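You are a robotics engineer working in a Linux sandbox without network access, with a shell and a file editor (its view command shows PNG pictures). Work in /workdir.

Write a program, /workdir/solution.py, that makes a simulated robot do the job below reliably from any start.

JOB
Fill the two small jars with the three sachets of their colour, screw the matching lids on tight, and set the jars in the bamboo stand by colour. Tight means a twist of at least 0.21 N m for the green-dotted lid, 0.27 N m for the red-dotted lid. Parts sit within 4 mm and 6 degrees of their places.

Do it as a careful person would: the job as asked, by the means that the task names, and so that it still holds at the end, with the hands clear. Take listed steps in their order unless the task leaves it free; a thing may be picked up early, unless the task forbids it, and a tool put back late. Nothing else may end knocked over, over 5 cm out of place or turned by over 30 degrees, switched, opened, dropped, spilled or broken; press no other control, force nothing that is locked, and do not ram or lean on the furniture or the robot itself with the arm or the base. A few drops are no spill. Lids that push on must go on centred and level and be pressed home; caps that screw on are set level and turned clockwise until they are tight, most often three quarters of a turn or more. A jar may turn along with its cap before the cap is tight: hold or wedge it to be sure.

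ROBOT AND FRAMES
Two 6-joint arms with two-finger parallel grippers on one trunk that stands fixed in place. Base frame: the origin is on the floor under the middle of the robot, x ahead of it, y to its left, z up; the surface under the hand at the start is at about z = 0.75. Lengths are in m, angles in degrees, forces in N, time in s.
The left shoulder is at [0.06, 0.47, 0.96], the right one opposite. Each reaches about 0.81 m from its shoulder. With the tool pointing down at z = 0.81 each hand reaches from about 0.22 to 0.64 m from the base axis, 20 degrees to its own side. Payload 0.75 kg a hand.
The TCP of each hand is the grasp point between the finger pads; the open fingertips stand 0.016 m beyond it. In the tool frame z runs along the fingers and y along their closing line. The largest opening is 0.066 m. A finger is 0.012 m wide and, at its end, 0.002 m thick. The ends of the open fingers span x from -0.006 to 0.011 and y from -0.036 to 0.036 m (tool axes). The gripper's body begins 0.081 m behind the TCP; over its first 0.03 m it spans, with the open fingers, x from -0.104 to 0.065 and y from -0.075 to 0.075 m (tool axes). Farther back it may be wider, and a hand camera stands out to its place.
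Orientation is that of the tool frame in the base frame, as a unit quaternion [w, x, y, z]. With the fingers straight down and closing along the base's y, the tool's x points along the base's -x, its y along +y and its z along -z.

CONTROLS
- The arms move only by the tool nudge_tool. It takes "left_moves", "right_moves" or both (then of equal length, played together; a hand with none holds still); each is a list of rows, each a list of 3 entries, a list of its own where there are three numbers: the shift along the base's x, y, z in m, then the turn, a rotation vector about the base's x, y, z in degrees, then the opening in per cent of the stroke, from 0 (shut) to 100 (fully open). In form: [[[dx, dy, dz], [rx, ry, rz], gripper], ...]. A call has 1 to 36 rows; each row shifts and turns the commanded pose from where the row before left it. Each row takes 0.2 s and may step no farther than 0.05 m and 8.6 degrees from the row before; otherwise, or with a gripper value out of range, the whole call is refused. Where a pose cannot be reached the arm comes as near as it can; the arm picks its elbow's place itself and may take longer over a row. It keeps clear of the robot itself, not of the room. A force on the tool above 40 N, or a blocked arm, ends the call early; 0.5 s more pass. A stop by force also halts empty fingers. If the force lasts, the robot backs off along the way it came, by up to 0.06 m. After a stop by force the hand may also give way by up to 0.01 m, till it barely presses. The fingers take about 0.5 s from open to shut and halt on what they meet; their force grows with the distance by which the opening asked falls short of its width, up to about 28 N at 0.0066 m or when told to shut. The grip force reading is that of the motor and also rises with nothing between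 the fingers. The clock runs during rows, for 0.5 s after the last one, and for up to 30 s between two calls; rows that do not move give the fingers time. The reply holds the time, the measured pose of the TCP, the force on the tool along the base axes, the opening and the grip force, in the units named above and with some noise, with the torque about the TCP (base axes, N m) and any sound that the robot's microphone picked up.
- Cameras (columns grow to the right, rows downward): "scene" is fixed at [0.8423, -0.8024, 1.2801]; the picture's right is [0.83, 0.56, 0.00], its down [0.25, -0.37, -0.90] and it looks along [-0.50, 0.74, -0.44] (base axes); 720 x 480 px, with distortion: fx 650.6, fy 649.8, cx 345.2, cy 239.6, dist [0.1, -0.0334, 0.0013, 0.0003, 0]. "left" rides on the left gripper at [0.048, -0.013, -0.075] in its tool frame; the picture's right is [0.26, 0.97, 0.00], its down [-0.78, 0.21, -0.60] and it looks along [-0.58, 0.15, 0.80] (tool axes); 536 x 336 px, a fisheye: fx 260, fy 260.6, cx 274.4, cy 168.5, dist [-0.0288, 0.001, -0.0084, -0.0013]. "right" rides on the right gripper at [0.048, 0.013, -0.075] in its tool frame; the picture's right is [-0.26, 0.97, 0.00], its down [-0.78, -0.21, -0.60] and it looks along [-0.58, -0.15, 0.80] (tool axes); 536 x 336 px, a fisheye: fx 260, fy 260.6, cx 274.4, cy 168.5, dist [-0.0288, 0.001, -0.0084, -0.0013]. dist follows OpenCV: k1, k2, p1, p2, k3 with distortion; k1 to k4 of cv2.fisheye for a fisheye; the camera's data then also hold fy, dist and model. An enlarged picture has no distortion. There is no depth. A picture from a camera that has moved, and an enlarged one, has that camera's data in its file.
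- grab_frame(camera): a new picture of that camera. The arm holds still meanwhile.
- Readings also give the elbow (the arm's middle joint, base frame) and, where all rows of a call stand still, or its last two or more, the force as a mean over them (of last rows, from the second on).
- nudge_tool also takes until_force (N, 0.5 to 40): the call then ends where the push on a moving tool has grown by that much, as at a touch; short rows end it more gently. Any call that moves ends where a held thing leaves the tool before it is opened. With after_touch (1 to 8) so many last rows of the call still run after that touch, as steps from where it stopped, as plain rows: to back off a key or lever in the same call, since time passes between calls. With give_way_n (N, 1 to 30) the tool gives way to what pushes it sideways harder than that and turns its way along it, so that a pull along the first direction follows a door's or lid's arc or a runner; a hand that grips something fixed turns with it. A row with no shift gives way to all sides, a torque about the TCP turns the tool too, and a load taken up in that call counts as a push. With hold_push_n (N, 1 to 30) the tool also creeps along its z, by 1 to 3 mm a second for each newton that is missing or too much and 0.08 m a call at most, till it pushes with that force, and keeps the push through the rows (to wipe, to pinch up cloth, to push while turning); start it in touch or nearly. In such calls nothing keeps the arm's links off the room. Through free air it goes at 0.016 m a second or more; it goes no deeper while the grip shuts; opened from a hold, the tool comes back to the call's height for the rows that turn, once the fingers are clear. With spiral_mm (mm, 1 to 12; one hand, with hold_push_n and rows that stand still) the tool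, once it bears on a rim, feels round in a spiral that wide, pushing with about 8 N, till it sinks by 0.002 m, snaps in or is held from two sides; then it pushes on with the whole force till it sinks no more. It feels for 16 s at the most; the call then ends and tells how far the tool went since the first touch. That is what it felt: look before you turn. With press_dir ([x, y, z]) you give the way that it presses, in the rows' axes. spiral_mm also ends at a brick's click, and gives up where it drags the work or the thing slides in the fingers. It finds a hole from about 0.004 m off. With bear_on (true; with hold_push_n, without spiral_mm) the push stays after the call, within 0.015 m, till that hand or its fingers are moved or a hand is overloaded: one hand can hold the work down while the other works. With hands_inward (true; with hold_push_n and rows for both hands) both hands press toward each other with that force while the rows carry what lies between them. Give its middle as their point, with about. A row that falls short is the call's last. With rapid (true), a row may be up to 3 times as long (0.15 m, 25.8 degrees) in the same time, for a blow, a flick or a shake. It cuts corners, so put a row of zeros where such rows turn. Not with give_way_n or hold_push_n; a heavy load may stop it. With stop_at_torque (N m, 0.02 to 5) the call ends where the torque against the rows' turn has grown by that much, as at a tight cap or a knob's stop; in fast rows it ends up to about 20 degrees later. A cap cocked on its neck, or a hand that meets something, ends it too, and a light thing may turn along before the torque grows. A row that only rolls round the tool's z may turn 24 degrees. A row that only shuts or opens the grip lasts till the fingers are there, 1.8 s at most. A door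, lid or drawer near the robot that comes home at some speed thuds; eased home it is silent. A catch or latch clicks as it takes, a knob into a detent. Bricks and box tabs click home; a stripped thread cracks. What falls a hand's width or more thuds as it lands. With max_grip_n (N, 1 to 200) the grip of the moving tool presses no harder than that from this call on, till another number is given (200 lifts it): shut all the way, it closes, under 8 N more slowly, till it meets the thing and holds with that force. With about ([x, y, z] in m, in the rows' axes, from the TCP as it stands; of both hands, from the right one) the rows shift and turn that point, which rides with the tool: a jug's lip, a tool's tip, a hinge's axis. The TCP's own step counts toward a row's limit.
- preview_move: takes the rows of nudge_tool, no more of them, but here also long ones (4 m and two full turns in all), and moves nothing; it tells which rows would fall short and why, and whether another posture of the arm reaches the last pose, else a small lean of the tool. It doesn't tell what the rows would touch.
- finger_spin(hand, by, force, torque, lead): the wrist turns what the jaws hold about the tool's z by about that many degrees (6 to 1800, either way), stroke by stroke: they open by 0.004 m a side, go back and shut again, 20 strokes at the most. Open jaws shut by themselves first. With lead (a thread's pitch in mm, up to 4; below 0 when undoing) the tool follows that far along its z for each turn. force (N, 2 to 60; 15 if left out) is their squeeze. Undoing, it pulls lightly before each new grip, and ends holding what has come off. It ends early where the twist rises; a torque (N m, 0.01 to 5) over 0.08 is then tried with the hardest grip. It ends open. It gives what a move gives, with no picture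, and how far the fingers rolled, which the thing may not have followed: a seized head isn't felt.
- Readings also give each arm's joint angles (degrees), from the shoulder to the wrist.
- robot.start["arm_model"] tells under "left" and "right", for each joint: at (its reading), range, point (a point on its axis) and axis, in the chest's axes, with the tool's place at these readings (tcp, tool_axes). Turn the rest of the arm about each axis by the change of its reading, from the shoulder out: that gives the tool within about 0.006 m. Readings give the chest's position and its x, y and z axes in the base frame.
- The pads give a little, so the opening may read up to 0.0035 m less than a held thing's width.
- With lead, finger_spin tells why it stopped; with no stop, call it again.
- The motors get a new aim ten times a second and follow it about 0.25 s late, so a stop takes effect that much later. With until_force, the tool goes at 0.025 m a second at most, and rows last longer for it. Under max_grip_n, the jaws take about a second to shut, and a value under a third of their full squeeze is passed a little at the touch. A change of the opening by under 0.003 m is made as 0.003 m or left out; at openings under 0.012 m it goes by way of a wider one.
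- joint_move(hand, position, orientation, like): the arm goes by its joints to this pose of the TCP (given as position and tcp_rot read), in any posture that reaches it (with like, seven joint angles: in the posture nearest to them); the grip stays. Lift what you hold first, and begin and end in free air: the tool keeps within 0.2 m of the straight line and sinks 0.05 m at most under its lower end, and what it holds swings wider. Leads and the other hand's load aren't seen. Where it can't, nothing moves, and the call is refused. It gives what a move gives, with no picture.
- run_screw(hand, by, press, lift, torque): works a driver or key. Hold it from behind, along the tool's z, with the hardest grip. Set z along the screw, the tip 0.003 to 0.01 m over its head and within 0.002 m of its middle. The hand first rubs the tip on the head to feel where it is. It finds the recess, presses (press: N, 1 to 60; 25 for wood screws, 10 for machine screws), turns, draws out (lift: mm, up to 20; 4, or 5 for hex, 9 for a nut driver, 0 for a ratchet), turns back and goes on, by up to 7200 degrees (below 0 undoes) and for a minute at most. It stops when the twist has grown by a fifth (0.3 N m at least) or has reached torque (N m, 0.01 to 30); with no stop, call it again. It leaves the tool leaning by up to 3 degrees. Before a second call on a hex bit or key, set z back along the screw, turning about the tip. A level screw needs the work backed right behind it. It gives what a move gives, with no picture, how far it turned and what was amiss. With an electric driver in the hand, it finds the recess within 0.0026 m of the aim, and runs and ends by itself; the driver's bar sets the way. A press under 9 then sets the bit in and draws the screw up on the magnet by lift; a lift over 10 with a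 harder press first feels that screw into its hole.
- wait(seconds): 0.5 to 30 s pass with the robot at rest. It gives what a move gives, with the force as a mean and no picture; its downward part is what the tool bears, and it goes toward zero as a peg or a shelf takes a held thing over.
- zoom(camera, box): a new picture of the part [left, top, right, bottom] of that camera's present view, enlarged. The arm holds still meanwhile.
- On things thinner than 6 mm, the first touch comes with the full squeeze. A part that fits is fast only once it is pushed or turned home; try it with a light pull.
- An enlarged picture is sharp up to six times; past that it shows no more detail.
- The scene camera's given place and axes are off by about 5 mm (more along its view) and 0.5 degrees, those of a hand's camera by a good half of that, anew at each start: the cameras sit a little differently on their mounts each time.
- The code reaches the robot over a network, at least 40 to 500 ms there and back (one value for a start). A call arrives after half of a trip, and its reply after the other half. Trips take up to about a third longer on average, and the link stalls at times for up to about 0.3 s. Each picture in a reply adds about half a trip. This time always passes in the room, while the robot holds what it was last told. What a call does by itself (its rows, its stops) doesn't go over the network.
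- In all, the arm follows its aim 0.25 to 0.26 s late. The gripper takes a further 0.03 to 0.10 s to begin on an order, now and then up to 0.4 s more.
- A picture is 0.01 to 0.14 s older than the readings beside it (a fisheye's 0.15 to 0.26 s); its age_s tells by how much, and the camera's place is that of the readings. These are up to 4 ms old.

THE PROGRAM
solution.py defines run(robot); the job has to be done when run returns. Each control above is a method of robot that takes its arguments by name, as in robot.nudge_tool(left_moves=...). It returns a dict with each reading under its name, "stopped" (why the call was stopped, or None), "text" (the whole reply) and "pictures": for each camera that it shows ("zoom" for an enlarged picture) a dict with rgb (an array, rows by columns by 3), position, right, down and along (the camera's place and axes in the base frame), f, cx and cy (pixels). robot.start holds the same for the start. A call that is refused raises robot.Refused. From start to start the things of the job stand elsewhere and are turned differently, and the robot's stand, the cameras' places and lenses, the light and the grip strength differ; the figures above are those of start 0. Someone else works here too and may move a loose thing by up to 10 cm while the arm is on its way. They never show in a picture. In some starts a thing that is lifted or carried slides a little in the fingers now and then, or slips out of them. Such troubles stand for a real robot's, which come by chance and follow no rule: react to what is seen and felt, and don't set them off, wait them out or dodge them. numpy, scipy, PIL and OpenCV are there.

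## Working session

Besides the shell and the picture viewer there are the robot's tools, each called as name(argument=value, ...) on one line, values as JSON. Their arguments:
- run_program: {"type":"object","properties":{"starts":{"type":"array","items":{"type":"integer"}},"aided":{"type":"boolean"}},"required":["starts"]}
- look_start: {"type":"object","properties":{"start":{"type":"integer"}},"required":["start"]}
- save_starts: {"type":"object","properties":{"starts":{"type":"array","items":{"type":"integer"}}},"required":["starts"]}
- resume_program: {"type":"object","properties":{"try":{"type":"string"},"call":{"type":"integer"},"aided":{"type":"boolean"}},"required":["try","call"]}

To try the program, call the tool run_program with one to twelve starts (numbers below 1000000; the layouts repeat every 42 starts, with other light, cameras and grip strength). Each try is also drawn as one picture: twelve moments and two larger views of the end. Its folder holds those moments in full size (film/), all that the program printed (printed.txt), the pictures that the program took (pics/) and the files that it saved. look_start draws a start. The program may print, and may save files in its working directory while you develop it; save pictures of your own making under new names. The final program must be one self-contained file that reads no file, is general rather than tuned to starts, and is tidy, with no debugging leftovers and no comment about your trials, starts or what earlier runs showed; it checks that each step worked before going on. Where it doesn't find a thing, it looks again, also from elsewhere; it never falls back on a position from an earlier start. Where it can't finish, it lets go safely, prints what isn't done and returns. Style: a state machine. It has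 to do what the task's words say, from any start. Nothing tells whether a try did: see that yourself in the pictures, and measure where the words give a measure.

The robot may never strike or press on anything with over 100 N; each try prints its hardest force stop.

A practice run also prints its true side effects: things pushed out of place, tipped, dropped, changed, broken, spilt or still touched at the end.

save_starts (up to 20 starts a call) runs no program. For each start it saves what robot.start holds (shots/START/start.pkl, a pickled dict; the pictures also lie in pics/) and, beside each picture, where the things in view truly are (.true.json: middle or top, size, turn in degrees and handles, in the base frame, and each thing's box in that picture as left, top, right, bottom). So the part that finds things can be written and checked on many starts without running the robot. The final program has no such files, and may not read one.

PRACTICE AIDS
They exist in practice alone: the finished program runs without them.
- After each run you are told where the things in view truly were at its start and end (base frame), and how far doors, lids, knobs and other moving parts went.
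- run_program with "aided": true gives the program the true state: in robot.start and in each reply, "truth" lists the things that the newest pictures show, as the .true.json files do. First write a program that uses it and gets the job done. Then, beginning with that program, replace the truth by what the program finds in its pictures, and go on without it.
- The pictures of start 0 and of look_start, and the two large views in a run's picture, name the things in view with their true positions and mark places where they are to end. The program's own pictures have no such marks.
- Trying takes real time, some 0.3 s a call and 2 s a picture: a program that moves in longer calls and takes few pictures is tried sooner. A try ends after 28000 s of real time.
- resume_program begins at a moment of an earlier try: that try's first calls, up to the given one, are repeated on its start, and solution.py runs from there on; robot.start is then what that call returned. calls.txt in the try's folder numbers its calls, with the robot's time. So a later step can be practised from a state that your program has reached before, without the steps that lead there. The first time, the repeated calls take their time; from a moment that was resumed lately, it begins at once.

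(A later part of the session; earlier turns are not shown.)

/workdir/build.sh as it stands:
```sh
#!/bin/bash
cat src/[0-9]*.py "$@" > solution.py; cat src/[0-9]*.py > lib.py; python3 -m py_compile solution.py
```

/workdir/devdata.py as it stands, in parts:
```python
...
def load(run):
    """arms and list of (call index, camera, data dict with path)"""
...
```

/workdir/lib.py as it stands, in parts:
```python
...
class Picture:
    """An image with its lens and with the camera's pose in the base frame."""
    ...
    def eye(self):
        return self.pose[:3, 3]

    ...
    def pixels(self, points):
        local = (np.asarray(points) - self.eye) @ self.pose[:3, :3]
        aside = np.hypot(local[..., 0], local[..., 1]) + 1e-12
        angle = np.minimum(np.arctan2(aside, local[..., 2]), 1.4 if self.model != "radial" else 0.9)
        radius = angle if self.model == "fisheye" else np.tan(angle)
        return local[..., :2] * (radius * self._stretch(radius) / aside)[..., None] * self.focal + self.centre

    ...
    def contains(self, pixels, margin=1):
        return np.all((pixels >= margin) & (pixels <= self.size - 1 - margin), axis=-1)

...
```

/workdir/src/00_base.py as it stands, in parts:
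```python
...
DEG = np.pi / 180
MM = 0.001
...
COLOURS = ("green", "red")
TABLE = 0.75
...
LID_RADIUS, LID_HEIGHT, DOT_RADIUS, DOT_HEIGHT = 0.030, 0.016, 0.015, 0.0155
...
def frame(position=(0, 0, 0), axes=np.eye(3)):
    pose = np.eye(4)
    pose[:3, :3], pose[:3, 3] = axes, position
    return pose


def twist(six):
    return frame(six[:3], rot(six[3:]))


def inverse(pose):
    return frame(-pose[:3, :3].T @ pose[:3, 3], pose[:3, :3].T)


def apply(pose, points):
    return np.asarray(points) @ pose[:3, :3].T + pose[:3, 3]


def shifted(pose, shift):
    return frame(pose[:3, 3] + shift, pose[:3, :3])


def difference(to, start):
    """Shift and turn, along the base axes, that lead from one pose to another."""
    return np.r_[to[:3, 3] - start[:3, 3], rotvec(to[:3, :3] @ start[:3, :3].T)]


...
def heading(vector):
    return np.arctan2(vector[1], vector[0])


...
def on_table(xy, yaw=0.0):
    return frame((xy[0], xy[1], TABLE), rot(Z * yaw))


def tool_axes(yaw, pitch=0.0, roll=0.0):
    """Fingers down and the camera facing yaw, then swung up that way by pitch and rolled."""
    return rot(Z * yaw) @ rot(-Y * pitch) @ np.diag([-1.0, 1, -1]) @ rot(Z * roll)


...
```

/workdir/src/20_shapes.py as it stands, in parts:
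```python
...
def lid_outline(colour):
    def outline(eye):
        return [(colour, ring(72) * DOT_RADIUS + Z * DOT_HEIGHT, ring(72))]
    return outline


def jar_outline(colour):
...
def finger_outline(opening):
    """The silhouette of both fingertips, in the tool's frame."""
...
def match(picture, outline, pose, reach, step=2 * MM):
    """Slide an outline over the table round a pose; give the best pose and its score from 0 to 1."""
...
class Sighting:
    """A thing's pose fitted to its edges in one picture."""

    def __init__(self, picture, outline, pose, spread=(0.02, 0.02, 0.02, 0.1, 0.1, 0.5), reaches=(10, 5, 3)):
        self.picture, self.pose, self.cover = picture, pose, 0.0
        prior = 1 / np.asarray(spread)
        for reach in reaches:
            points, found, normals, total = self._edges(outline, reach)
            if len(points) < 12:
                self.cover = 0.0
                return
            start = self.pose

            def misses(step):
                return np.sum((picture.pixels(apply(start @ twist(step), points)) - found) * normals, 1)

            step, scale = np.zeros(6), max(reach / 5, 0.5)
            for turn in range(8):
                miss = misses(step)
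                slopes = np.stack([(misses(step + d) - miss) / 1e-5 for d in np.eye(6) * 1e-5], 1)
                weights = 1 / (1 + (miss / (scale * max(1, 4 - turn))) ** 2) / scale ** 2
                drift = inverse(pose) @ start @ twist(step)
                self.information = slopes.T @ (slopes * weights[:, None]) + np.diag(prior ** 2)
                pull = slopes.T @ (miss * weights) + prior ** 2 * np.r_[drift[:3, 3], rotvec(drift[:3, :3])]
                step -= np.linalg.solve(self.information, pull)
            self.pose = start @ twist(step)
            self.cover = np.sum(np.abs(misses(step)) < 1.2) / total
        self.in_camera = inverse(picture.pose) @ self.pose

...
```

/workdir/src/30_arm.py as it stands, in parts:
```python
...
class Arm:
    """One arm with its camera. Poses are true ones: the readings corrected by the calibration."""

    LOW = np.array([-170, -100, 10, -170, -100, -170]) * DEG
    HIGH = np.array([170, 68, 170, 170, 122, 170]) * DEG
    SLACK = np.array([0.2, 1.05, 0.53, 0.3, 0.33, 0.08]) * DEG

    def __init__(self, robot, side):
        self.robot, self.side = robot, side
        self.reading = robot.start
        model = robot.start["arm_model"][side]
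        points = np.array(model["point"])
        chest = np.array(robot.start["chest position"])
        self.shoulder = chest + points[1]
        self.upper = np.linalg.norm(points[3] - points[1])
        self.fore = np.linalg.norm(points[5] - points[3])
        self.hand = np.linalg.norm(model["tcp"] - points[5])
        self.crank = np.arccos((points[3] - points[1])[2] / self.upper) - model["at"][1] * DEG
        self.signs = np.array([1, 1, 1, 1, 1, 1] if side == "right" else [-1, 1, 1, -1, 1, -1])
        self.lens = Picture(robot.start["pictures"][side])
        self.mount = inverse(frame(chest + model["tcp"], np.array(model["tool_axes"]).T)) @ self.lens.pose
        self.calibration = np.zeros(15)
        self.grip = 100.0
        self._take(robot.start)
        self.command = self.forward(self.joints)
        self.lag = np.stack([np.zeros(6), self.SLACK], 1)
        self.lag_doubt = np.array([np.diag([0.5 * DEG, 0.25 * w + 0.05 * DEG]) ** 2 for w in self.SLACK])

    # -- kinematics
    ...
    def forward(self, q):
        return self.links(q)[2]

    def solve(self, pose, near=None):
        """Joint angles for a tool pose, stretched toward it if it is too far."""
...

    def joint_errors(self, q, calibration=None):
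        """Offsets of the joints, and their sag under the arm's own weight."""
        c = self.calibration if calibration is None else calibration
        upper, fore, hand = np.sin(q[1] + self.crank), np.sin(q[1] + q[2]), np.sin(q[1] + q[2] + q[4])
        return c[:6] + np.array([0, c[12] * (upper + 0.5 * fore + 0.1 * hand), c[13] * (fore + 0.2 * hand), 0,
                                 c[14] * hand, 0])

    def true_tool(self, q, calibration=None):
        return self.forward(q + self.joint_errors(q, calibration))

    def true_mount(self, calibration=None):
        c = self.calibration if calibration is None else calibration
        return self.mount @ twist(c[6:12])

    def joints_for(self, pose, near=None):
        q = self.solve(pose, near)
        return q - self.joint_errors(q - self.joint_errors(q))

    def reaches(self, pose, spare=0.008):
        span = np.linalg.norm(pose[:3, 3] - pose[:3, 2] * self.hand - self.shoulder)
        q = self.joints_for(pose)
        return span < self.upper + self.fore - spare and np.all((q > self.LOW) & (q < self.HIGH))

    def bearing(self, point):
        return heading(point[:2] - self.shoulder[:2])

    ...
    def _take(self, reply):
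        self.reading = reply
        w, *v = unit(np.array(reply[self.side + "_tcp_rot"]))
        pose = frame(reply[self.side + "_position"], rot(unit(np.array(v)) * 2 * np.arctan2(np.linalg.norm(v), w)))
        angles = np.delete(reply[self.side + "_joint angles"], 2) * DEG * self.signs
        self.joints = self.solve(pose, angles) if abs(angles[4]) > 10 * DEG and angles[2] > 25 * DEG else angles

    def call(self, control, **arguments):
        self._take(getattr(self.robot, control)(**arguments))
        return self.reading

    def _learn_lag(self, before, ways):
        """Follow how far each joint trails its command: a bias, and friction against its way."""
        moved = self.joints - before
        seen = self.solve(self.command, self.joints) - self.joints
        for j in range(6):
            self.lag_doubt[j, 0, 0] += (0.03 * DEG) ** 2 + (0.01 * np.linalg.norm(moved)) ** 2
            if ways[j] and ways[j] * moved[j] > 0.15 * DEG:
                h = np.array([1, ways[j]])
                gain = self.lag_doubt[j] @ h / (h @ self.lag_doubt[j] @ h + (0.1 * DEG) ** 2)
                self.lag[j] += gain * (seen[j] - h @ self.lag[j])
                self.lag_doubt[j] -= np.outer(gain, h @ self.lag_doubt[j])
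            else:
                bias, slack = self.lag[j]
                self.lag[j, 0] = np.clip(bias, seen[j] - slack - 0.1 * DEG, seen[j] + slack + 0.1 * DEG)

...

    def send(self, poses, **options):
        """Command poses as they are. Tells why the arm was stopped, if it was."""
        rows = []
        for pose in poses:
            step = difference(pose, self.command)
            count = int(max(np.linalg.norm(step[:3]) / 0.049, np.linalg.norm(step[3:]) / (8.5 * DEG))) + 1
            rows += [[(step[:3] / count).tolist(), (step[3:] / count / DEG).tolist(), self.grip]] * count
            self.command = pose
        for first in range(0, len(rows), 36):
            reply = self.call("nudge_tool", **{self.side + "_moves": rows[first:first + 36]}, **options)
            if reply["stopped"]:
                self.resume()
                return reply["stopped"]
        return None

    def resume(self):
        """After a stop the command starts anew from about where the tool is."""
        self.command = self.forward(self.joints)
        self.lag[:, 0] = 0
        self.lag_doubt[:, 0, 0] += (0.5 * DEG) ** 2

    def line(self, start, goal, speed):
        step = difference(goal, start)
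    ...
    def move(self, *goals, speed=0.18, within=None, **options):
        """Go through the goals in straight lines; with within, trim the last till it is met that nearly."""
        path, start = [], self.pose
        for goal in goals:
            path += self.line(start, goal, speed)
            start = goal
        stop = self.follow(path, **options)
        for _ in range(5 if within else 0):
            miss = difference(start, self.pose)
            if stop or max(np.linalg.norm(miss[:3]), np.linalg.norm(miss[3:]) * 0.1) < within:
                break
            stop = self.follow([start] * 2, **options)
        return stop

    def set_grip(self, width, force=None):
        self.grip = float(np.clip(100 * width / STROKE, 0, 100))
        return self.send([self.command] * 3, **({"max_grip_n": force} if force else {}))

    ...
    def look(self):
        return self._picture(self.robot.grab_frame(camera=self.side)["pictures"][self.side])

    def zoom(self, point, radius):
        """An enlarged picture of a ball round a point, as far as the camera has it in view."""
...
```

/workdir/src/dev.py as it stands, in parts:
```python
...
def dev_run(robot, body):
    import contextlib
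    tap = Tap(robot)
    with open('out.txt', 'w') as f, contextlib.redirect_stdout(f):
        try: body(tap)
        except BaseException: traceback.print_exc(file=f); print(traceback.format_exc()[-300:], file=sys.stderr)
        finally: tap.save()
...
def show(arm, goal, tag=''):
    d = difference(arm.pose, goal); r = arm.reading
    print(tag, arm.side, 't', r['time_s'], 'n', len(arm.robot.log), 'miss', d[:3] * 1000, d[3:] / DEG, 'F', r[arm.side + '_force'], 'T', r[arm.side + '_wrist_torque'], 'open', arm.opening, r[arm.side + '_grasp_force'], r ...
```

View /workdir/tmp/a.png

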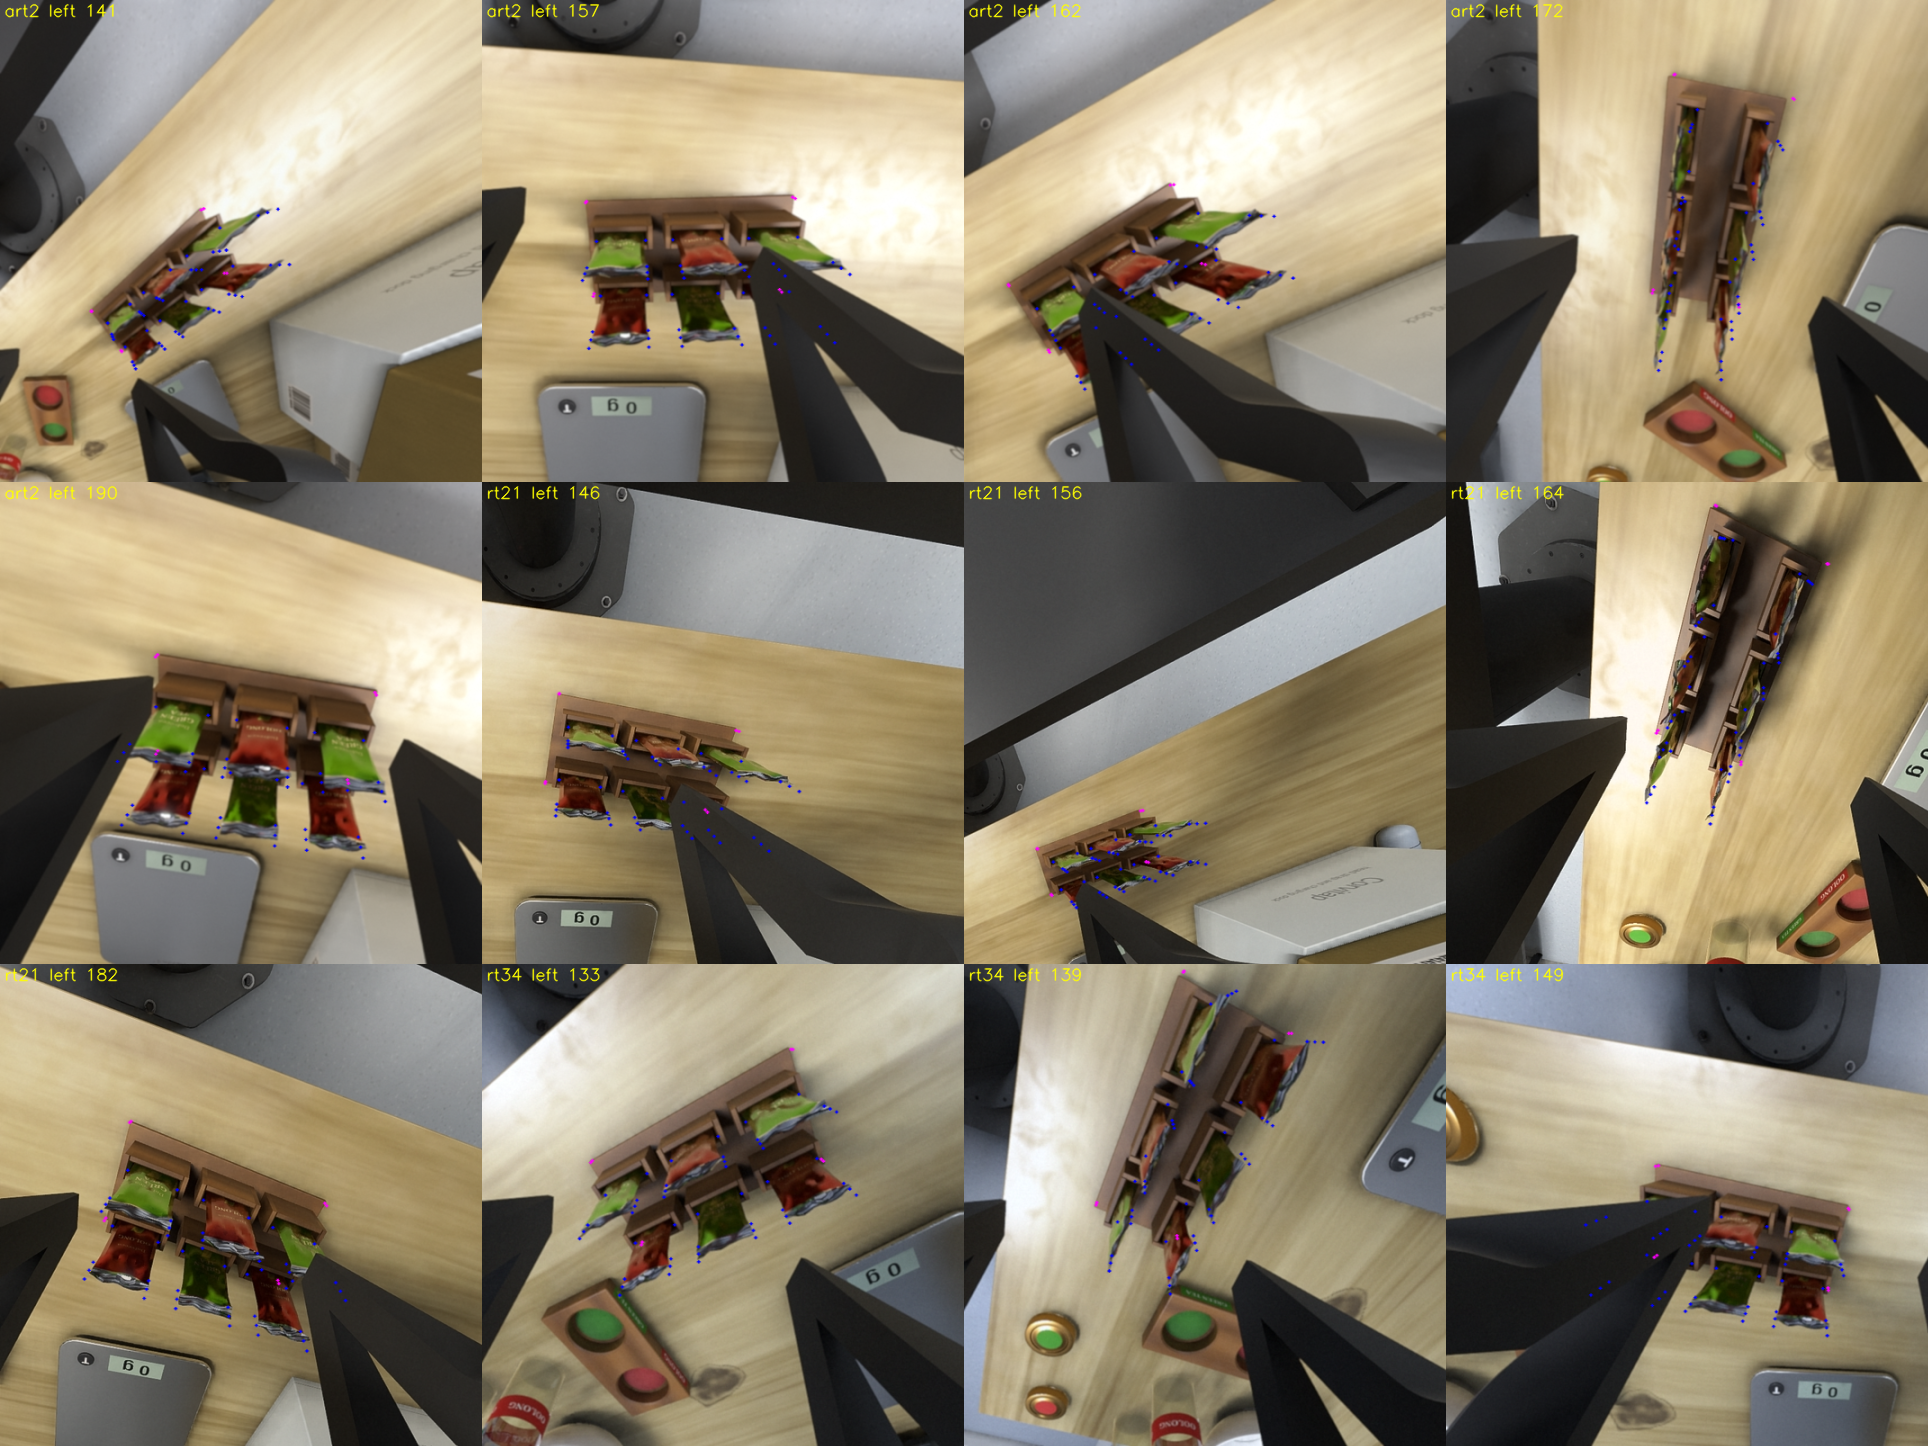

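```bash
cd /workdir
python3 - <<'EOF'
s=open('/workdir/src/30_arm.py').read()
s=s.replace("""    SLACK = np.array([0.2, 1.05, 0.53, 0.3, 0.33, 0.08]) * DEG
""","")
s=s.replace("""        self.calibration = np.zeros(15)
        self.grip = 100.0
        self._take(robot.start)
        self.command = self.forward(self.joints)
        self.lag = np.stack([np.zeros(6), self.SLACK], 1)
        self.lag_doubt = np.array([np.diag([0.5 * DEG, 0.25 * w + 0.05 * DEG]) ** 2 for w in self.SLACK])
""","""        self.calibration = np.zeros(12)
        self.grip = 100.0
        self._take(robot.start)
        self.lag = np.zeros((6, 2))
        self.lag_doubt = np.array([np.diag([0.2, slack]) ** 2 for slack in (0.05, 0.2, 0.1, 0.05, 0.08, 0.05)]) * DEG ** 2
        self.ways = np.zeros(6)
        self.command = self.forward(self.joints + self._lead(self.joints, self.ways))
""")
a=s.index("    def joint_errors"); b=s.index("    def reaches")
s=s[:a]+'''    def true_tool(self, q, calibration=None):
        return self.forward(q + (self.calibration if calibration is None else calibration)[:6])

    def true_mount(self, calibration=None):
        return self.mount @ twist((self.calibration if calibration is None else calibration)[6:12])

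    def joints_for(self, pose, near=None):
        return self.solve(pose, near) - self.calibration[:6]

'''+s[b:]
a=s.index("    def _learn_lag"); b=s.index("    def send")
s=s[:a]+'''    def _lead(self, q, ways):
        """How far the command must lead each joint: against its weight, and against friction on its way."""
        upper, fore, hand = np.sin(q[1] + self.crank), np.sin(q[1] + q[2]), np.sin(q[1] + q[2] + q[4])
        sag = np.array([0, 1.04 * upper + 0.71 * fore + 0.4 * hand, 0.05 * fore + 0.32 * hand, 0, 0.24 * hand, 0])
        slack = np.array([0.16, 0.86 + 0.45 * upper, 0.4 + 0.11 * upper, 0.08, 0.22, 0.15])
        return (ways * slack - sag) * DEG + self.lag[:, 0] + ways * self.lag[:, 1]

    def _learn_lag(self, before, ways):
        """Correct each joint's lead by what the last move has shown."""
        q = self.joints
        moved, seen = q - before, self.solve(self.command, q) - q
        surprise = seen - self._lead(q, ways)
        least, most = seen - self._lead(q, np.ones(6)), seen - self._lead(q, -np.ones(6))
        for j in range(6):
            self.lag_doubt[j, 0, 0] += (0.03 * DEG) ** 2 + (0.003 * np.linalg.norm(moved)) ** 2
            if ways[j] * moved[j] > 0.15 * DEG:
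                h = np.array([1, ways[j]])
                gain = self.lag_doubt[j] @ h / (h @ self.lag_doubt[j] @ h + (0.1 * DEG) ** 2)
                self.lag[j] += gain * surprise[j]
                self.lag_doubt[j] -= np.outer(gain, h @ self.lag_doubt[j])
            else:
                self.lag[j, 0] += np.clip(0, least[j] - 0.1 * DEG, most[j] + 0.1 * DEG)

    def follow(self, path, learn=True, **options):
        """Lead the tool through a list of poses, one a row, making up for the joints' lag."""
        before = q = self.joints
        aim, ways, poses = self.solve(self.command, q), np.zeros(6), []
        for pose in path:
            goal = self.joints_for(pose, q)
            moving = np.abs(goal - q) > 0.06 * DEG
            ways = np.where(moving, np.sign(goal - q), ways)
            q = np.where(moving, goal, q)
            aim = np.where(moving, q + self._lead(q, ways), aim)
            poses.append(self.forward(aim))
        self.ways = np.where(ways, ways, self.ways)
        stop = self.send(poses, **options)
        if learn and not stop:
            self._learn_lag(before, ways)
        return stop

'''+s[b:]
s=s.replace("""        self.command = self.forward(self.joints)
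        self.lag[:, 0] = 0
        self.lag_doubt[:, 0, 0] += (0.5 * DEG) ** 2
""","""        self.lag[:, 0] = 0
        self.lag_doubt[:, 0, 0] += (0.5 * DEG) ** 2
        self.command = self.forward(self.joints + self._lead(self.joints, self.ways))
""")
s=s.replace("""        stop = self.follow(path, **options)
        for _ in range(5""","""        stop = self.follow(path + [start], **options)
        for _ in range(5""")
open('/workdir/src/30_arm.py','w').write(s)

s=open('/workdir/src/20_shapes.py').read()
s=s.replace("spread=(0.02, 0.02, 0.02, 0.1, 0.1, 0.5), reaches=(10, 5, 3)):","spread, reaches=(10, 5, 3)):")
open('/workdir/src/20_shapes.py','w').write(s)
EOF
cat > src/40_scene.py <<'EOF'
# ---------------------------------------------------------------- where things are

class Thing:
    """Something that stands on the table; place holds its x, y and yaw."""

    def __init__(self, name, outline, radius, middle, is_round=True):
        self.name, self.outline, self.radius, self.middle, self.is_round = name, outline, radius, middle, is_round
        self.place, self.slots, self.known = None, None, False

    @property
    def pose(self):
        return on_table(self.place, self.place[2])

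    def at(self, height):
        return np.array([self.place[0], self.place[1], TABLE + height])

    def fit(self, picture, pose, reach):
        """Its sighting in a picture, searched for within reach of a pose."""
        pose, score = match(picture, self.outline, pose, reach, max(MM, reach / 15))
        spread = (0.01, 0.01, 0.01, 0.05, 0.05, 0.001 if self.is_round else 0.1)
        return Sighting(picture, self.outline, pose, spread)


class Scene:
    """The things' places and the errors of the arms' readings, estimated together by a Kalman filter."""

    ARM_SPREAD = np.r_[np.array([1, 0.7, 0.7, 2, 2, 2]) * DEG, [3 * MM] * 3, [0.3 * DEG] * 3]
    VIEW_NOISE = np.r_[[0.4 * MM] * 3, [0.08 * DEG] * 3]

    def __init__(self, arms, things):
        self.state = np.zeros(12 * len(arms) + 3 * len(things))
        self.doubt = np.diag(np.r_[np.tile(self.ARM_SPREAD, len(arms)), np.ones(3 * len(things))] ** 2)
        self.last_joints = {arm: arm.joints for arm in arms}
        for i, arm in enumerate(arms):
            arm.slots = np.arange(12 * i, 12 * i + 12)
            arm.calibration = self.state[12 * i:12 * i + 12]
        for i, thing in enumerate(things):
            first = 12 * len(arms) + 3 * i
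            thing.slots, thing.place = np.arange(first, first + 3), self.state[first:first + 3]

    def put(self, thing, pose):
        """Forget where a thing has been seen and expect it at a pose."""
        thing.place[:] = *pose[:2, 3], 0 if thing.is_round else heading(pose[:3, 0])
        thing.known = True
        self.doubt[thing.slots] = self.doubt[:, thing.slots] = 0
        self.doubt[thing.slots, thing.slots] = 0.05 ** 2, 0.05 ** 2, 0.3 ** 2

    def absorb(self, arm, sighting, thing=None):
        """Take in a sighting of a thing, or else of the arm's fingertips. Refuses one that doesn't agree."""
        q = sighting.picture.joints
        self.doubt[arm.slots[:6], arm.slots[:6]] += (0.08 * DEG) ** 2 * np.abs(q - self.last_joints[arm])
        self.last_joints[arm] = q
        slots = np.r_[arm.slots, thing.slots] if thing else arm.slots
        back = inverse(sighting.in_camera)

        def miss(values):
            tool = arm.true_tool(q, values)
            pose = on_table(values[12:14], values[14]) if thing else tool
            return difference(back @ inverse(tool @ arm.true_mount(values)) @ pose, np.eye(4))

        lever = np.kron(np.eye(2), back[:3, :3])
        lever[:3, 3:] = np.cross(back[:3, 3], back[:3, :3].T).T
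        noise = np.linalg.inv(sighting.information) + lever @ np.diag(self.VIEW_NOISE ** 2) @ lever.T
        noise[5, 5] += 1 if thing and thing.is_round else 0
        change = np.zeros_like(self.state)
        for _ in range(3):
            values = (self.state + change)[slots]
            now = miss(values)
            slopes = np.stack([(miss(values + d) - now) / 1e-6 for d in np.eye(len(slots)) * 1e-6], 1)
            surprise = slopes @ change[slots] - now
            weight = np.linalg.inv(slopes @ self.doubt[np.ix_(slots, slots)] @ slopes.T + noise)
            gain = self.doubt[:, slots] @ slopes.T @ weight
            change = gain @ surprise
        sighting.oddness = np.sqrt(surprise @ weight @ surprise)
        if sighting.oddness > 7:
            return False
        self.state += change
        self.doubt -= gain @ slopes @ self.doubt[slots]
        self.doubt = (self.doubt + self.doubt.T) / 2
        return True


EOF
cat > src/exp.py <<'EOF'
class W: pass
def setup(robot):
    w=W(); w.robot=robot; w.L,w.R=Arm(robot,'left'),Arm(robot,'right')
    w.lids={c:Thing(c+' lid',lid_outline(c),0.045,0.015) for c in COLOURS}
    w.jars={c:Thing(c+' jar',jar_outline(c),0.06,0.08) for c in COLOURS}
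    w.stand=Thing('stand',stand_outline,0.1,0.015,False)
    w.scene=Scene([w.L,w.R],[*w.lids.values(),*w.jars.values(),w.stand])
    T=robot.zoom(camera='scene',box=[0,0,720,480])['truth']+robot.start['truth']
    w.T=T
    for c in COLOURS:
        t=[t for t in T if c+'-dotted' in t['name']][0]; w.scene.put(w.lids[c],on_table(t['centre']))
    t=[t for t in T if 'stand' in t['name']][0]; w.scene.put(w.stand,on_table(t['centre'],t['yaw']*DEG))
    js=sorted(set(tuple(t['centre']) for t in T if t['name']=='small jar'),key=lambda c:c[1])
    w.scene.put(w.jars['green'],on_table(js[0])); w.scene.put(w.jars['red'],on_table(js[-1]))
    return w
def view_pose(arm,point,distance,yaw,pitch=0.0,slant=15*DEG):
    axes=tool_axes(yaw,pitch); ray=axes@np.array([-np.sin(slant),0,np.cos(slant)])
    return frame(point-ray*distance-axes@(arm.mount[:3,3]*[1,0,1]),axes)
def fingers(w,a):
    p=a.zoom(apply(a.pose,[0.003,0,0.012]),0.05)
    s=Sighting(p,finger_outline(a.opening),a.true_tool(p.joints),(0.005,)*3+(0.01,)*3,(30,10,4))
    ok=s.cover>0.6 and w.scene.absorb(a,s); print('fingers',a.side,'%.2f'%s.cover,ok,a.calibration[6:9]*1000)
def sight(w,a,t,reach=0.025,fresh=False):
    a.lens.pose=a.pose@a.true_mount()
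    if not a.lens.contains(a.lens.pixels(t.at(t.middle)),25): return False
    p=a.zoom(t.at(t.middle),t.radius+reach/2); s=t.fit(p,t.pose,reach); old=t.place.copy(); ok=False
    if s.cover>0.6:
        if fresh: w.scene.put(t,s.pose)
        ok=w.scene.absorb(a,s,t)
    print('  sight',a.side,t.name,'cover %.2f'%s.cover,ok,'odd %.1f'%getattr(s,'oddness',-1),'moved',(t.place-old)[:2]*1000,'at',t.place[:2]*1000)
    return ok
def calibrate(w,a,things,point):
    first=True
    b=a.bearing(point)
    for dyaw,pitch,d in((0,0,0.30),(50,0,0.28),(-50,0,0.28),(0,30,0.30),(0,-10,0.26),(40,30,0.3),(-40,30,0.3)):
        g=view_pose(a,point,d,b+dyaw*DEG,pitch*DEG)
        if not a.reaches(g) or g[2,3]<0.925: continue
        a.move(g); show(a,g)
        if first: fingers(w,a); first=False
        for t in things: sight(w,a,t)
    sd=np.sqrt(np.diag(w.scene.doubt))[a.slots]
    print('cal',a.calibration[:6]/DEG,a.calibration[6:9]*1000,'sd',sd[:6]/DEG)
def snap(w,a=None,point=None,r=0.12):
    sc=Picture(w.robot.start['pictures']['scene'])
    point=a.pose[:3,3] if point is None else point
    u=sc.pixels(point); h=sc.focal[0]*r/np.linalg.norm(point-sc.eye); u=np.clip(u,[h*1.5,h],sc.size-[h*1.5,h])
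    r=w.robot.zoom(camera='scene',box=[max(0,u[0]-1.5*h),max(0,u[1]-h),min(720,u[0]+1.5*h),min(480,u[1]+h)])
    return r.get('truth')
def tt(T,*names):
    for t in T or []:
        if any(n in t['name'] for n in names): print('    T',t['name'],t['centre'],'yaw',t.get('yaw'),'tilt',t.get('tilt'),{k:v for k,v in t.items() if k not in('name','centre','yaw','tilt','size','foot_top_z','box')})
EOF
cat > body.py <<'EOF'
def body(robot):
    w=setup(robot); R=w.R
    mid=(w.lids['red'].at(0)+w.lids['green'].at(0))/2
    calibrate(w,R,[*w.lids.values(),w.stand],mid)
    c=min(COLOURS,key=lambda c:np.linalg.norm(w.jars[c].at(0)-R.shoulder)); lid,jar=w.lids[c],w.jars[c]
    b=R.bearing(jar.at(0))
    for dy in(0,40):
        g=view_pose(R,jar.at(0.08),0.24,b+dy*DEG,10*DEG,25*DEG); R.move(g); show(R,g); sight(w,R,jar)
    # lid
    yaw=R.bearing(lid.at(0))+70*DEG
    g=frame(lid.at(0.17),tool_axes(yaw)); R.move(g); sight(w,R,lid)
    g=frame(lid.at(0.06),tool_axes(yaw)); R.move(g,within=MM); show(R,g); sight(w,R,lid,0.008,True)
    g=frame(lid.at(0.04),tool_axes(yaw)); R.move(g,within=0.8*MM,speed=0.05); show(R,g)
    g=frame(lid.at(0.0205),tool_axes(yaw)); R.move(g,within=0.8*MM,speed=0.03); show(R,g); R.zoom(lid.at(0.01),0.06); tt(snap(w,R),'lid')
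    R.set_grip(0); show(R,g,'shut'); R.zoom(lid.at(0.01),0.06)
    g=frame(lid.at(0.17),tool_axes(yaw)); R.move(g); show(R,g,'lifted')
    inh=inverse(frame(lid.at(0.0205),tool_axes(yaw)))@lid.pose
    def held():
        p=R.zoom(apply(R.pose,[0,0,0.005]),0.045); s=Sighting(p,lid.outline,R.pose@inh,(0.005,)*3+(0.1,0.1,0.001),(25,10,4)); h=inverse(R.pose)@s.pose
        print('held cover',s.cover,'dot',apply(h,Z*DOT_HEIGHT)*1000,'axis',h[:3,2]/DEG); return h
    h=held()
    yaw=R.bearing(jar.at(0))
    g=frame(jar.at(0.17),tool_axes(yaw)); R.move(g,within=MM); show(R,g); h=held(); R.look()
    g=frame(jar.at(0.160),tool_axes(yaw)); R.move(g,within=0.7*MM,speed=0.03); show(R,g); tt(snap(w,R),'lid','jar')
    for z in np.arange(0.156,0.128,-0.004):
        g=frame(jar.at(z),tool_axes(yaw)); R.move(g,speed=0.02,learn=False); show(R,g,'z %.3f'%z)
        if R.pose[2,3]-g[2,3]>0.003: break
    held(); tt(snap(w,R),'lid','jar')
    r=R.call('finger_spin',hand='right',by=360,force=20,torque=0.4,lead=3); print(r['text']); show(R,g); tt(snap(w,R),'lid','jar'); R.look()
    r=R.call('finger_spin',hand='right',by=360,force=20,torque=0.4,lead=3); print(r['text']); show(R,g); tt(snap(w,R),'lid','jar')
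    R.grip=100; R.resume(); R.move(shifted(R.pose,Z*0.08)); show(R,g); tt(snap(w,R),'lid','jar')
def run(robot): dev_run(robot,body)
EOF
./build.sh src/dev.py src/exp.py body.py; python3 - <<'EOF'
import json
for k in range(0,40):
    T=[]
    for c in('scene','left','right'): T+=json.load(open(f'/workdir/shots/{k}/pics/000_{c}.true.json'))['things']
    d={}
    for t in T: d[(t['name'],tuple(t['centre']))]=t
    print(k,' '.join('%s(%.2f,%.2f)'%(n.split()[-1][:3]+n[0],c[0],c[1]) for (n,c) in sorted(d) if 'sachet' not in n[5:] and 'scale' not in n)) if k<12 else None
EOF
```

```text
0 stab(0.58,-0.16) bowc(0.68,-0.33) lidg(0.42,-0.26) lidr(0.37,-0.36) racs(0.38,-0.02) jars(0.51,-0.30) jars(0.55,-0.40)
1 stab(0.45,0.02) boxb(0.64,0.52) bowc(0.63,-0.23) lidg(0.32,-0.19) lidr(0.45,-0.13) racs(0.32,0.13) jars(0.43,-0.29) jars(0.61,-0.07)
2 stab(0.47,-0.12) lidg(0.34,-0.27) lidr(0.34,-0.35) racs(0.39,0.15) jars(0.49,-0.27) jars(0.50,-0.36)
3 stab(0.52,-0.19) bowc(0.63,-0.38) lidg(0.33,-0.31) lidr(0.33,-0.45) racs(0.36,0.07) jars(0.43,-0.32) jars(0.48,-0.42)
4 stab(0.40,-0.09) bowc(0.63,-0.28) lidg(0.34,-0.22) lidr(0.34,-0.32) racs(0.39,0.12) jars(0.43,-0.33) jars(0.47,-0.22)
5 stab(0.50,0.02) lidg(0.50,-0.10) lidr(0.45,-0.27) racs(0.52,0.18) jars(0.53,-0.27) jars(0.59,-0.16)
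6 stab(0.49,-0.22) boxb(0.59,0.32) bowc(0.58,-0.43) lidg(0.29,-0.33) lidr(0.29,-0.49) racs(0.34,0.02) jars(0.40,-0.49) jars(0.41,-0.36)
7 stab(0.56,-0.07) lidg(0.40,-0.21) lidr(0.39,-0.30) racs(0.39,0.06) jars(0.56,-0.32) jars(0.56,-0.19)
8 stab(0.39,-0.07) bowc(0.63,-0.28) lidg(0.36,-0.22) lidr(0.32,-0.35) racs(0.46,0.15) jars(0.45,-0.23) jars(0.49,-0.33)
9 stab(0.52,-0.06) bowc(0.63,-0.28) lidg(0.35,-0.07) lidr(0.39,-0.32) racs(0.37,0.18) jars(0.38,-0.22) jars(0.49,-0.18)
10 stab(0.60,-0.09) lidg(0.37,-0.22) lidr(0.38,-0.32) racs(0.46,0.17) jars(0.45,-0.25) jars(0.49,-0.35)
11 stab(0.45,-0.11) lidg(0.31,-0.28) lidr(0.38,-0.38) racs(0.37,0.14) jars(0.49,-0.38) jars(0.49,-0.27)
```

run_program(starts=[2], aided=true)

```text
start 2: the program ran to its end; ended at 128 s after 63 calls; force stops 0; side effects: none; picture: runs/007_start2/film.png
truly, at the start (base frame, m): bamboo jar stand middle [0.472, -0.125, 0.762], turned 147.0 degrees; small jar middle [0.501, -0.362, 0.817], turned 7.0 degrees; slim tea sachet middle [0.362, 0.201, 0.816], turned -85.0 degrees; slim tea sachet middle [0.371, 0.09, 0.816], turned -85.0 degrees; slim tea sachet middle [0.41, 0.149, 0.816], turned -85.0 degrees; small jar middle [0.495, -0.266, 0.817], turned 0.0 degrees; slim tea sachet middle [0.367, 0.146, 0.816], turned -85.0 degrees; slim tea sachet middle [0.406, 0.205, 0.816], turned -85.0 degrees; slim tea sachet middle [0.415, 0.094, 0.816], turned -85.0 degrees; green-dotted lid middle [0.345, -0.265, 0.758], turned -90.0 degrees; red-dotted lid middle [0.337, -0.35, 0.758], turned -96.0 degrees; sachet rack middle [0.389, 0.147, 0.775], turned -85.0 degrees; kitchen scale tare button middle [0.557, 0.04, 0.769], slid to -0.0 (shut 0.0, open 0.002);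 kitchen scale middle [0.64, 0.1, 0.759], turned -87.0 degrees
truly, at the end (base frame, m): bamboo jar stand middle [0.472, -0.125, 0.762], turned 147.0 degrees; small jar middle [0.505, -0.357, 0.817], turned -53.0 degrees; slim tea sachet middle [0.362, 0.201, 0.816], turned -85.0 degrees; slim tea sachet middle [0.371, 0.09, 0.816], turned -85.0 degrees; slim tea sachet middle [0.41, 0.149, 0.816], turned -85.0 degrees; small jar middle [0.495, -0.266, 0.817], turned 0.0 degrees; slim tea sachet middle [0.367, 0.146, 0.816], turned -85.0 degrees; slim tea sachet middle [0.406, 0.205, 0.816], turned -85.0 degrees; slim tea sachet middle [0.415, 0.094, 0.816], turned -85.0 degrees; green-dotted lid middle [0.505, -0.357, 0.882], turned -30.0 degrees; red-dotted lid middle [0.337, -0.35, 0.758], turned -96.0 degrees; cereal bowl middle [0.63, -0.33, 0.784], turned -90.0 degrees; sachet rack middle [0.389, 0.147, 0.775], turned -85.0 degrees; kitchen scale tare button middle [0.557, 0.04, 0.769], slid to -0.0 (shut 0.0, open 0.002); kitchen scale middle [0.64, 0.1, 0.759], turned -87.0 degrees
truly, parts that move: kitchen scale tare button slides from 0 (shut) to 2 (open) mm: -0 at the start, -0 to -0 on the way, -0 at the end
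```

```bash
cd /workdir && cat runs/007_start2/out.txt | cut -c1-420; ls runs/007_start2/pics | tail -22
```

```text
 right t 2.9 n 2 miss [-0.33  0.93 -2.25] [ 0.05  0.25 -0.03] F [9.6, 5.9, 2.0] T [-0.23, 0.3, 0.01] open 0.066 0.1 
fingers right 1.00 True [ 1.53 -0.61 -1.01]
  sight right green lid cover 1.00 True odd 1.1 moved [ 4.47 -3.32] at [ 349.47 -268.32]
  sight right red lid cover 1.00 True odd 0.7 moved [ 1.87 -4.5 ] at [ 338.87 -354.5 ]
  sight right stand cover 0.51 False odd -1.0 moved [0. 0.] at [ 472. -125.]
 right t 7.6 n 7 miss [ 0.88 -0.88 -0.68] [-0.31  0.15 -0.2 ] F [-7.5, -3.2, 0.9] T [-0.24, 0.29, 0.03] open 0.066 0.0 
  sight right green lid cover 1.00 True odd 1.2 moved [1.05 0.63] at [ 350.64 -269.09]
  sight right red lid cover 1.00 True odd 1.6 moved [-0.64 -0.18] at [ 340.36 -354.35]
  sight right stand cover 1.00 True odd 3.2 moved [ 8.52 -7.52] at [ 480.52 -132.52]
 right t 13.8 n 11 miss [-2.01 -1.03 -0.01] [-0.33  0.23  0.13] F [2.5, 0.7, -5.5] T [0.13, -0.33, 0.01] open 0.066 0.2 
  sight right green lid cover 1.00 True odd 1.0 moved [-0.37  0.27] at [ 351.05 -269.71]
  sight right red lid cover 1.00 True odd 0.5 moved [ 0.11 -0.2 ] at [ 342.38 -354.84]
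  sight right stand cover 0.46 False odd -1.0 moved [0. 0.] at [ 479.06 -131.22]
 right t 18.1 n 15 miss [ 2.1   0.27 -0.81] [ 0.16 -0.1   0.06] F [-10.5, -5.4, -1.8] T [0.23, -0.26, -0.04] open 0.066 0.0 
  sight right green lid cover 1.00 True odd 1.4 moved [-0.87 -0.39] at [ 350.24 -270.25]
  sight right red lid cover 1.00 True odd 1.2 moved [-0.95 -0.5 ] at [ 340.76 -355.7 ]
  sight right stand cover 0.53 False odd -1.0 moved [0. 0.] at [ 478.07 -132.31]
cal [ 0.11 -0.29  0.07 -2.78 -0.64 -0.9 ] [ 1.47 -0.36 -1.12] sd [0.97 0.29 0.35 0.14 0.19 0.94]
 right t 21.5 n 19 miss [-0.86  0.15  2.63] [ 0.11 -0.08  0.15] F [11.3, 3.5, 1.6] T [-0.08, 0.36, 0.02] open 0.066 0.1 
  sight right green jar cover 0.84 True odd 2.4 moved [ 2.56 -7.14] at [ 503.56 -369.14]
 right t 24.6 n 21 miss [-0.72  0.72  0.42] [-0.01 -0.35 -0.  ] F [-12.0, 1.0, -2.6] T [-0.07, -0.33, -0.03] open 0.066 0.0 
  sight right green jar cover 0.88 True odd 2.6 moved [-0.21 -0.59] at [ 503.35 -369.73]
  sight right green lid cover 1.00 True odd 2.0 moved [ 0.44 -0.02] at [ 349.38 -270.9 ]
 right t 31.6 n 26 miss [-0.04  0.34 -0.59] [-0.07  0.12 -0.05] F [8.7, 4.7, -5.7] T [-0.02, 0.09, -0.02] open 0.066 0.1 
  sight right green lid cover 1.00 True odd 1.9 moved [0.76 0.04] at [ 350.13 -270.86]
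 right t 36.0 n 30 miss [-0.65 -0.26  0.04] [0.02 0.21 0.03] F [-8.6, -5.6, 2.1] T [0.15, -0.28, 0.0] open 0.066 0.1 
 right t 40.3 n 33 miss [ 0.58 -0.14  0.32] [-0.08  0.   -0.13] F [0.9, -0.2, 4.1] T [-0.03, 0.0, 0.08] open 0.066 0.1 
    T green-dotted lid [0.345, -0.265, 0.758] yaw -90.0 tilt 0 {}
    T red-dotted lid [0.337, -0.35, 0.758] yaw -96.0 tilt 0 {}
shut right t 42.7 n 36 miss [ 0.09 -0.14  0.02] [-0.17  0.07 -0.29] F [1.3, 0.0, 6.8] T [-0.02, 0.29, -0.06] open 0.0586 25.7 
lifted right t 45.3 n 38 miss [-1.29 -0.13  0.89] [-0.11  0.19  0.03] F [-0.3, 0.1, -8.3] T [0.23, -0.29, -0.07] open 0.0586 26.7 
held cover 1.0 dot [-0.73  0.35  4.11] axis [ -0.1   0.  -57.3]
 right t 50.3 n 40 miss [0.59 0.16 0.05] [ 0.14 -0.16  0.06] F [-13.7, -1.9, -2.1] T [0.03, -0.34, 0.03] open 0.0586 25.7 
held cover 1.0 dot [-0.16  0.24  4.13] axis [  0.09   0.37 -57.29]
 right t 58.7 n 48 miss [-0.98 -0.27 -1.38] [-0.01  0.4   0.13] F [11.7, 3.3, -2.5] T [-0.01, 0.12, -0.03] open 0.0586 26.6 
    T bamboo jar stand [0.472, -0.125, 0.762] yaw 147.0 tilt 0 {}
    T small jar [0.501, -0.362, 0.817] yaw 7.0 tilt 0 {}
    T small jar [0.495, -0.266, 0.817] yaw 0.0 tilt 0 {}
    T green-dotted lid [0.5, -0.362, 0.896] yaw 178.0 tilt 1 {}
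    T red-dotted lid [0.337, -0.35, 0.758] yaw -96.0 tilt 0 {}
z 0.156 right t 60.3 n 50 miss [ 0.54 -0.91  1.29] [-0.15 -0.32 -0.3 ] F [2.7, -0.7, 4.8] T [0.01, 0.36, 0.03] open 0.0586 26.1 
z 0.152 right t 61.7 n 51 miss [ 1.34 -0.67  1.28] [-0.14 -0.32 -0.4 ] F [2.3, 0.5, 4.2] T [-0.01, 0.36, 0.0] open 0.0586 25.9 
z 0.148 right t 63.1 n 52 miss [ 1.35 -0.63  1.38] [-0.13 -0.31 -0.37] F [2.0, 0.4, 4.8] T [-0.05, 0.37, 0.01] open 0.0586 26.3 
z 0.144 right t 64.5 n 53 miss [ 1.97 -0.49  2.09] [-0.23 -0.33 -0.35] F [5.6, 0.9, 9.2] T [0.0, 0.47, 0.02] open 0.0583 25.9 
z 0.140 right t 66.1 n 54 miss [ 3.46 -0.76  6.22] [-0.18 -0.78 -0.34] F [8.4, 0.2, 15.3] T [0.02, 0.44, 0.05] open 0.0583 25.8 
held cover 1.0 dot [-0.45  0.39  3.99] axis [ -1.35   0.15 -57.28]
    T bamboo jar stand [0.472, -0.125, 0.762] yaw 147.0 tilt 0 {}
    T small jar [0.504, -0.363, 0.817] yaw 6.0 tilt 1 {}
    T small jar [0.495, -0.266, 0.817] yaw 0.0 tilt 0 {}
    T green-dotted lid [0.504, -0.362, 0.884] yaw 177.0 tilt 1 {}
    T red-dotted lid [0.337, -0.35, 0.758] yaw -96.0 tilt 0 {}
time_s: 120.7
left_position: [0.3254, 0.1411, 1.0351]
left_tcp_rot: [-0.003, 0.0, 1.0, 0.004]
left_force: [0.0, 0.0, 0.8]
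left_wrist_torque: [0.03, -0.01, -0.01]
left_opening: 0.066
left_grasp_force: 0.0
left_joint angles: [51.1, 12.8, 0.0, 78.0, 0.0, 89.8, 51.1]
left_elbow: [0.138, 0.3729, 1.2391]
right_position: [0.512, -0.3576, 0.9162]
right_tcp_rot: [-0.024, 0.508, 0.861, 0.006]
right_force: [1.7, -0.7, -1.1]
right_wrist_torque: [0.1, -0.26, -0.02]
right_opening: 0.066
right_grasp_force: 0.1
right_joint angles: [13.0, 25.8, 0.0, 81.3, 2.5, 74.4, 73.2]
right_elbow: [0.24, -0.4291, 1.204]
chest position: [-0.0001, -0.0001, 0.9601]
chest axes: [[1.0, 0.0, 0.0], [0.0, 1.0, 0.0], [0.0, 0.0, 1.0]]
stopped: the force on the tool changed by as much as was asked; the commanded pose is now the measured one
fingers rolled: 209.0
strokes: 4
 right t 120.7 n 57 miss [11.56  4.6  27.68] [ -0.87   0.39 -72.24] F [1.7, -0.7, -1.1] T [0.1, -0.26, -0.02] open 0.066 0.1 the force on the tool changed by as much as was asked; the commanded pose is now the measured one
    T bamboo jar stand [0.472, -0.125, 0.762] yaw 147.0 tilt 0 {}
    T small jar [0.505, -0.357, 0.817] yaw -53.0 tilt 0 {}
    T small jar [0.495, -0.266, 0.817] yaw 0.0 tilt 0 {}
    T green-dotted lid [0.505, -0.357, 0.882] yaw -30.0 tilt 0 {}
    T red-dotted lid [0.337, -0.35, 0.758] yaw -96.0 tilt 0 {}
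time_s: 125.6
left_position: [0.3254, 0.1411, 1.0351]
left_tcp_rot: [-0.003, 0.0, 1.0, 0.004]
left_force: [0.3, -0.5, -0.1]
left_mean force: [0.06, -0.1, 0.07]
left_wrist_torque: [0.0, 0.03, 0.02]
left_opening: 0.066
left_grasp_force: 0.2
left_joint angles: [51.1, 12.8, 0.0, 78.0, 0.0, 89.8, 51.1]
left_elbow: [0.138, 0.3729, 1.2391]
right_position: [0.5116, -0.3575, 0.9162]
right_tcp_rot: [-0.024, 0.506, 0.862, 0.006]
right_force: [5.3, 0.5, 0.2]
right_mean force: [4.73, 0.77, 0.34]
right_wrist_torque: [0.0, 0.06, 0.01]
right_opening: 0.0
right_grasp_force: 16.1
right_joint angles: [13.0, 25.8, 0.0, 81.4, 2.5, 74.4, 73.0]
right_elbow: [0.239, -0.429, 1.204]
chest position: [-0.0001, -0.0001, 0.9601]
chest axes: [[1.0, 0.0, 0.0], [0.0, 1.0, 0.0], [0.0, 0.0, 1.0]]
fingers rolled: 0.0
strokes: 0
stopped: the jaws are shut, and hold nothing
 right t 125.6 n 60 miss [11.16  4.7  27.68] [ -0.87   0.39 -71.98] F [5.3, 0.5, 0.2] T [0.0, 0.06, 0.01] open 0.0 16.1 the jaws are shut, and hold nothing
    T bamboo jar stand [0.472, -0.125, 0.762] yaw 147.0 tilt 0 {}
    T small jar [0.505, -0.357, 0.817] yaw -53.0 tilt 0 {}
    T small jar [0.495, -0.266, 0.817] yaw 0.0 tilt 0 {}
    T green-dotted lid [0.505, -0.357, 0.882] yaw -30.0 tilt 0 {}
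    T red-dotted lid [0.337, -0.35, 0.758] yaw -96.0 tilt 0 {}
 right t 127.7 n 62 miss [ 12.59   5.58 115.56] [ -0.01  -0.34 -72.  ] F [0.3, -0.7, -7.2] T [0.16, -0.35, -0.04] open 0.066 0.0 
    T bamboo jar stand [0.472, -0.125, 0.762] yaw 147.0 tilt 0 {}
    T small jar [0.505, -0.357, 0.817] yaw -53.0 tilt 0 {}
    T small jar [0.495, -0.266, 0.817] yaw 0.0 tilt 0 {}
    T green-dotted lid [0.505, -0.357, 0.882] yaw -30.0 tilt 0 {}
    T red-dotted lid [0.337, -0.35, 0.758] yaw -96.0 tilt 0 {}
044_zoom.json
044_zoom.png
046_zoom.json
046_zoom.png
049_zoom.json
049_zoom.png
050_right.json
050_right.png
058_zoom.json
058_zoom.png
065_zoom.json
065_zoom.png
066_zoom.json
066_zoom.png
070_zoom.json
070_zoom.png
071_right.json
071_right.png
073_zoom.json
073_zoom.png
076_zoom.json
076_zoom.png
```

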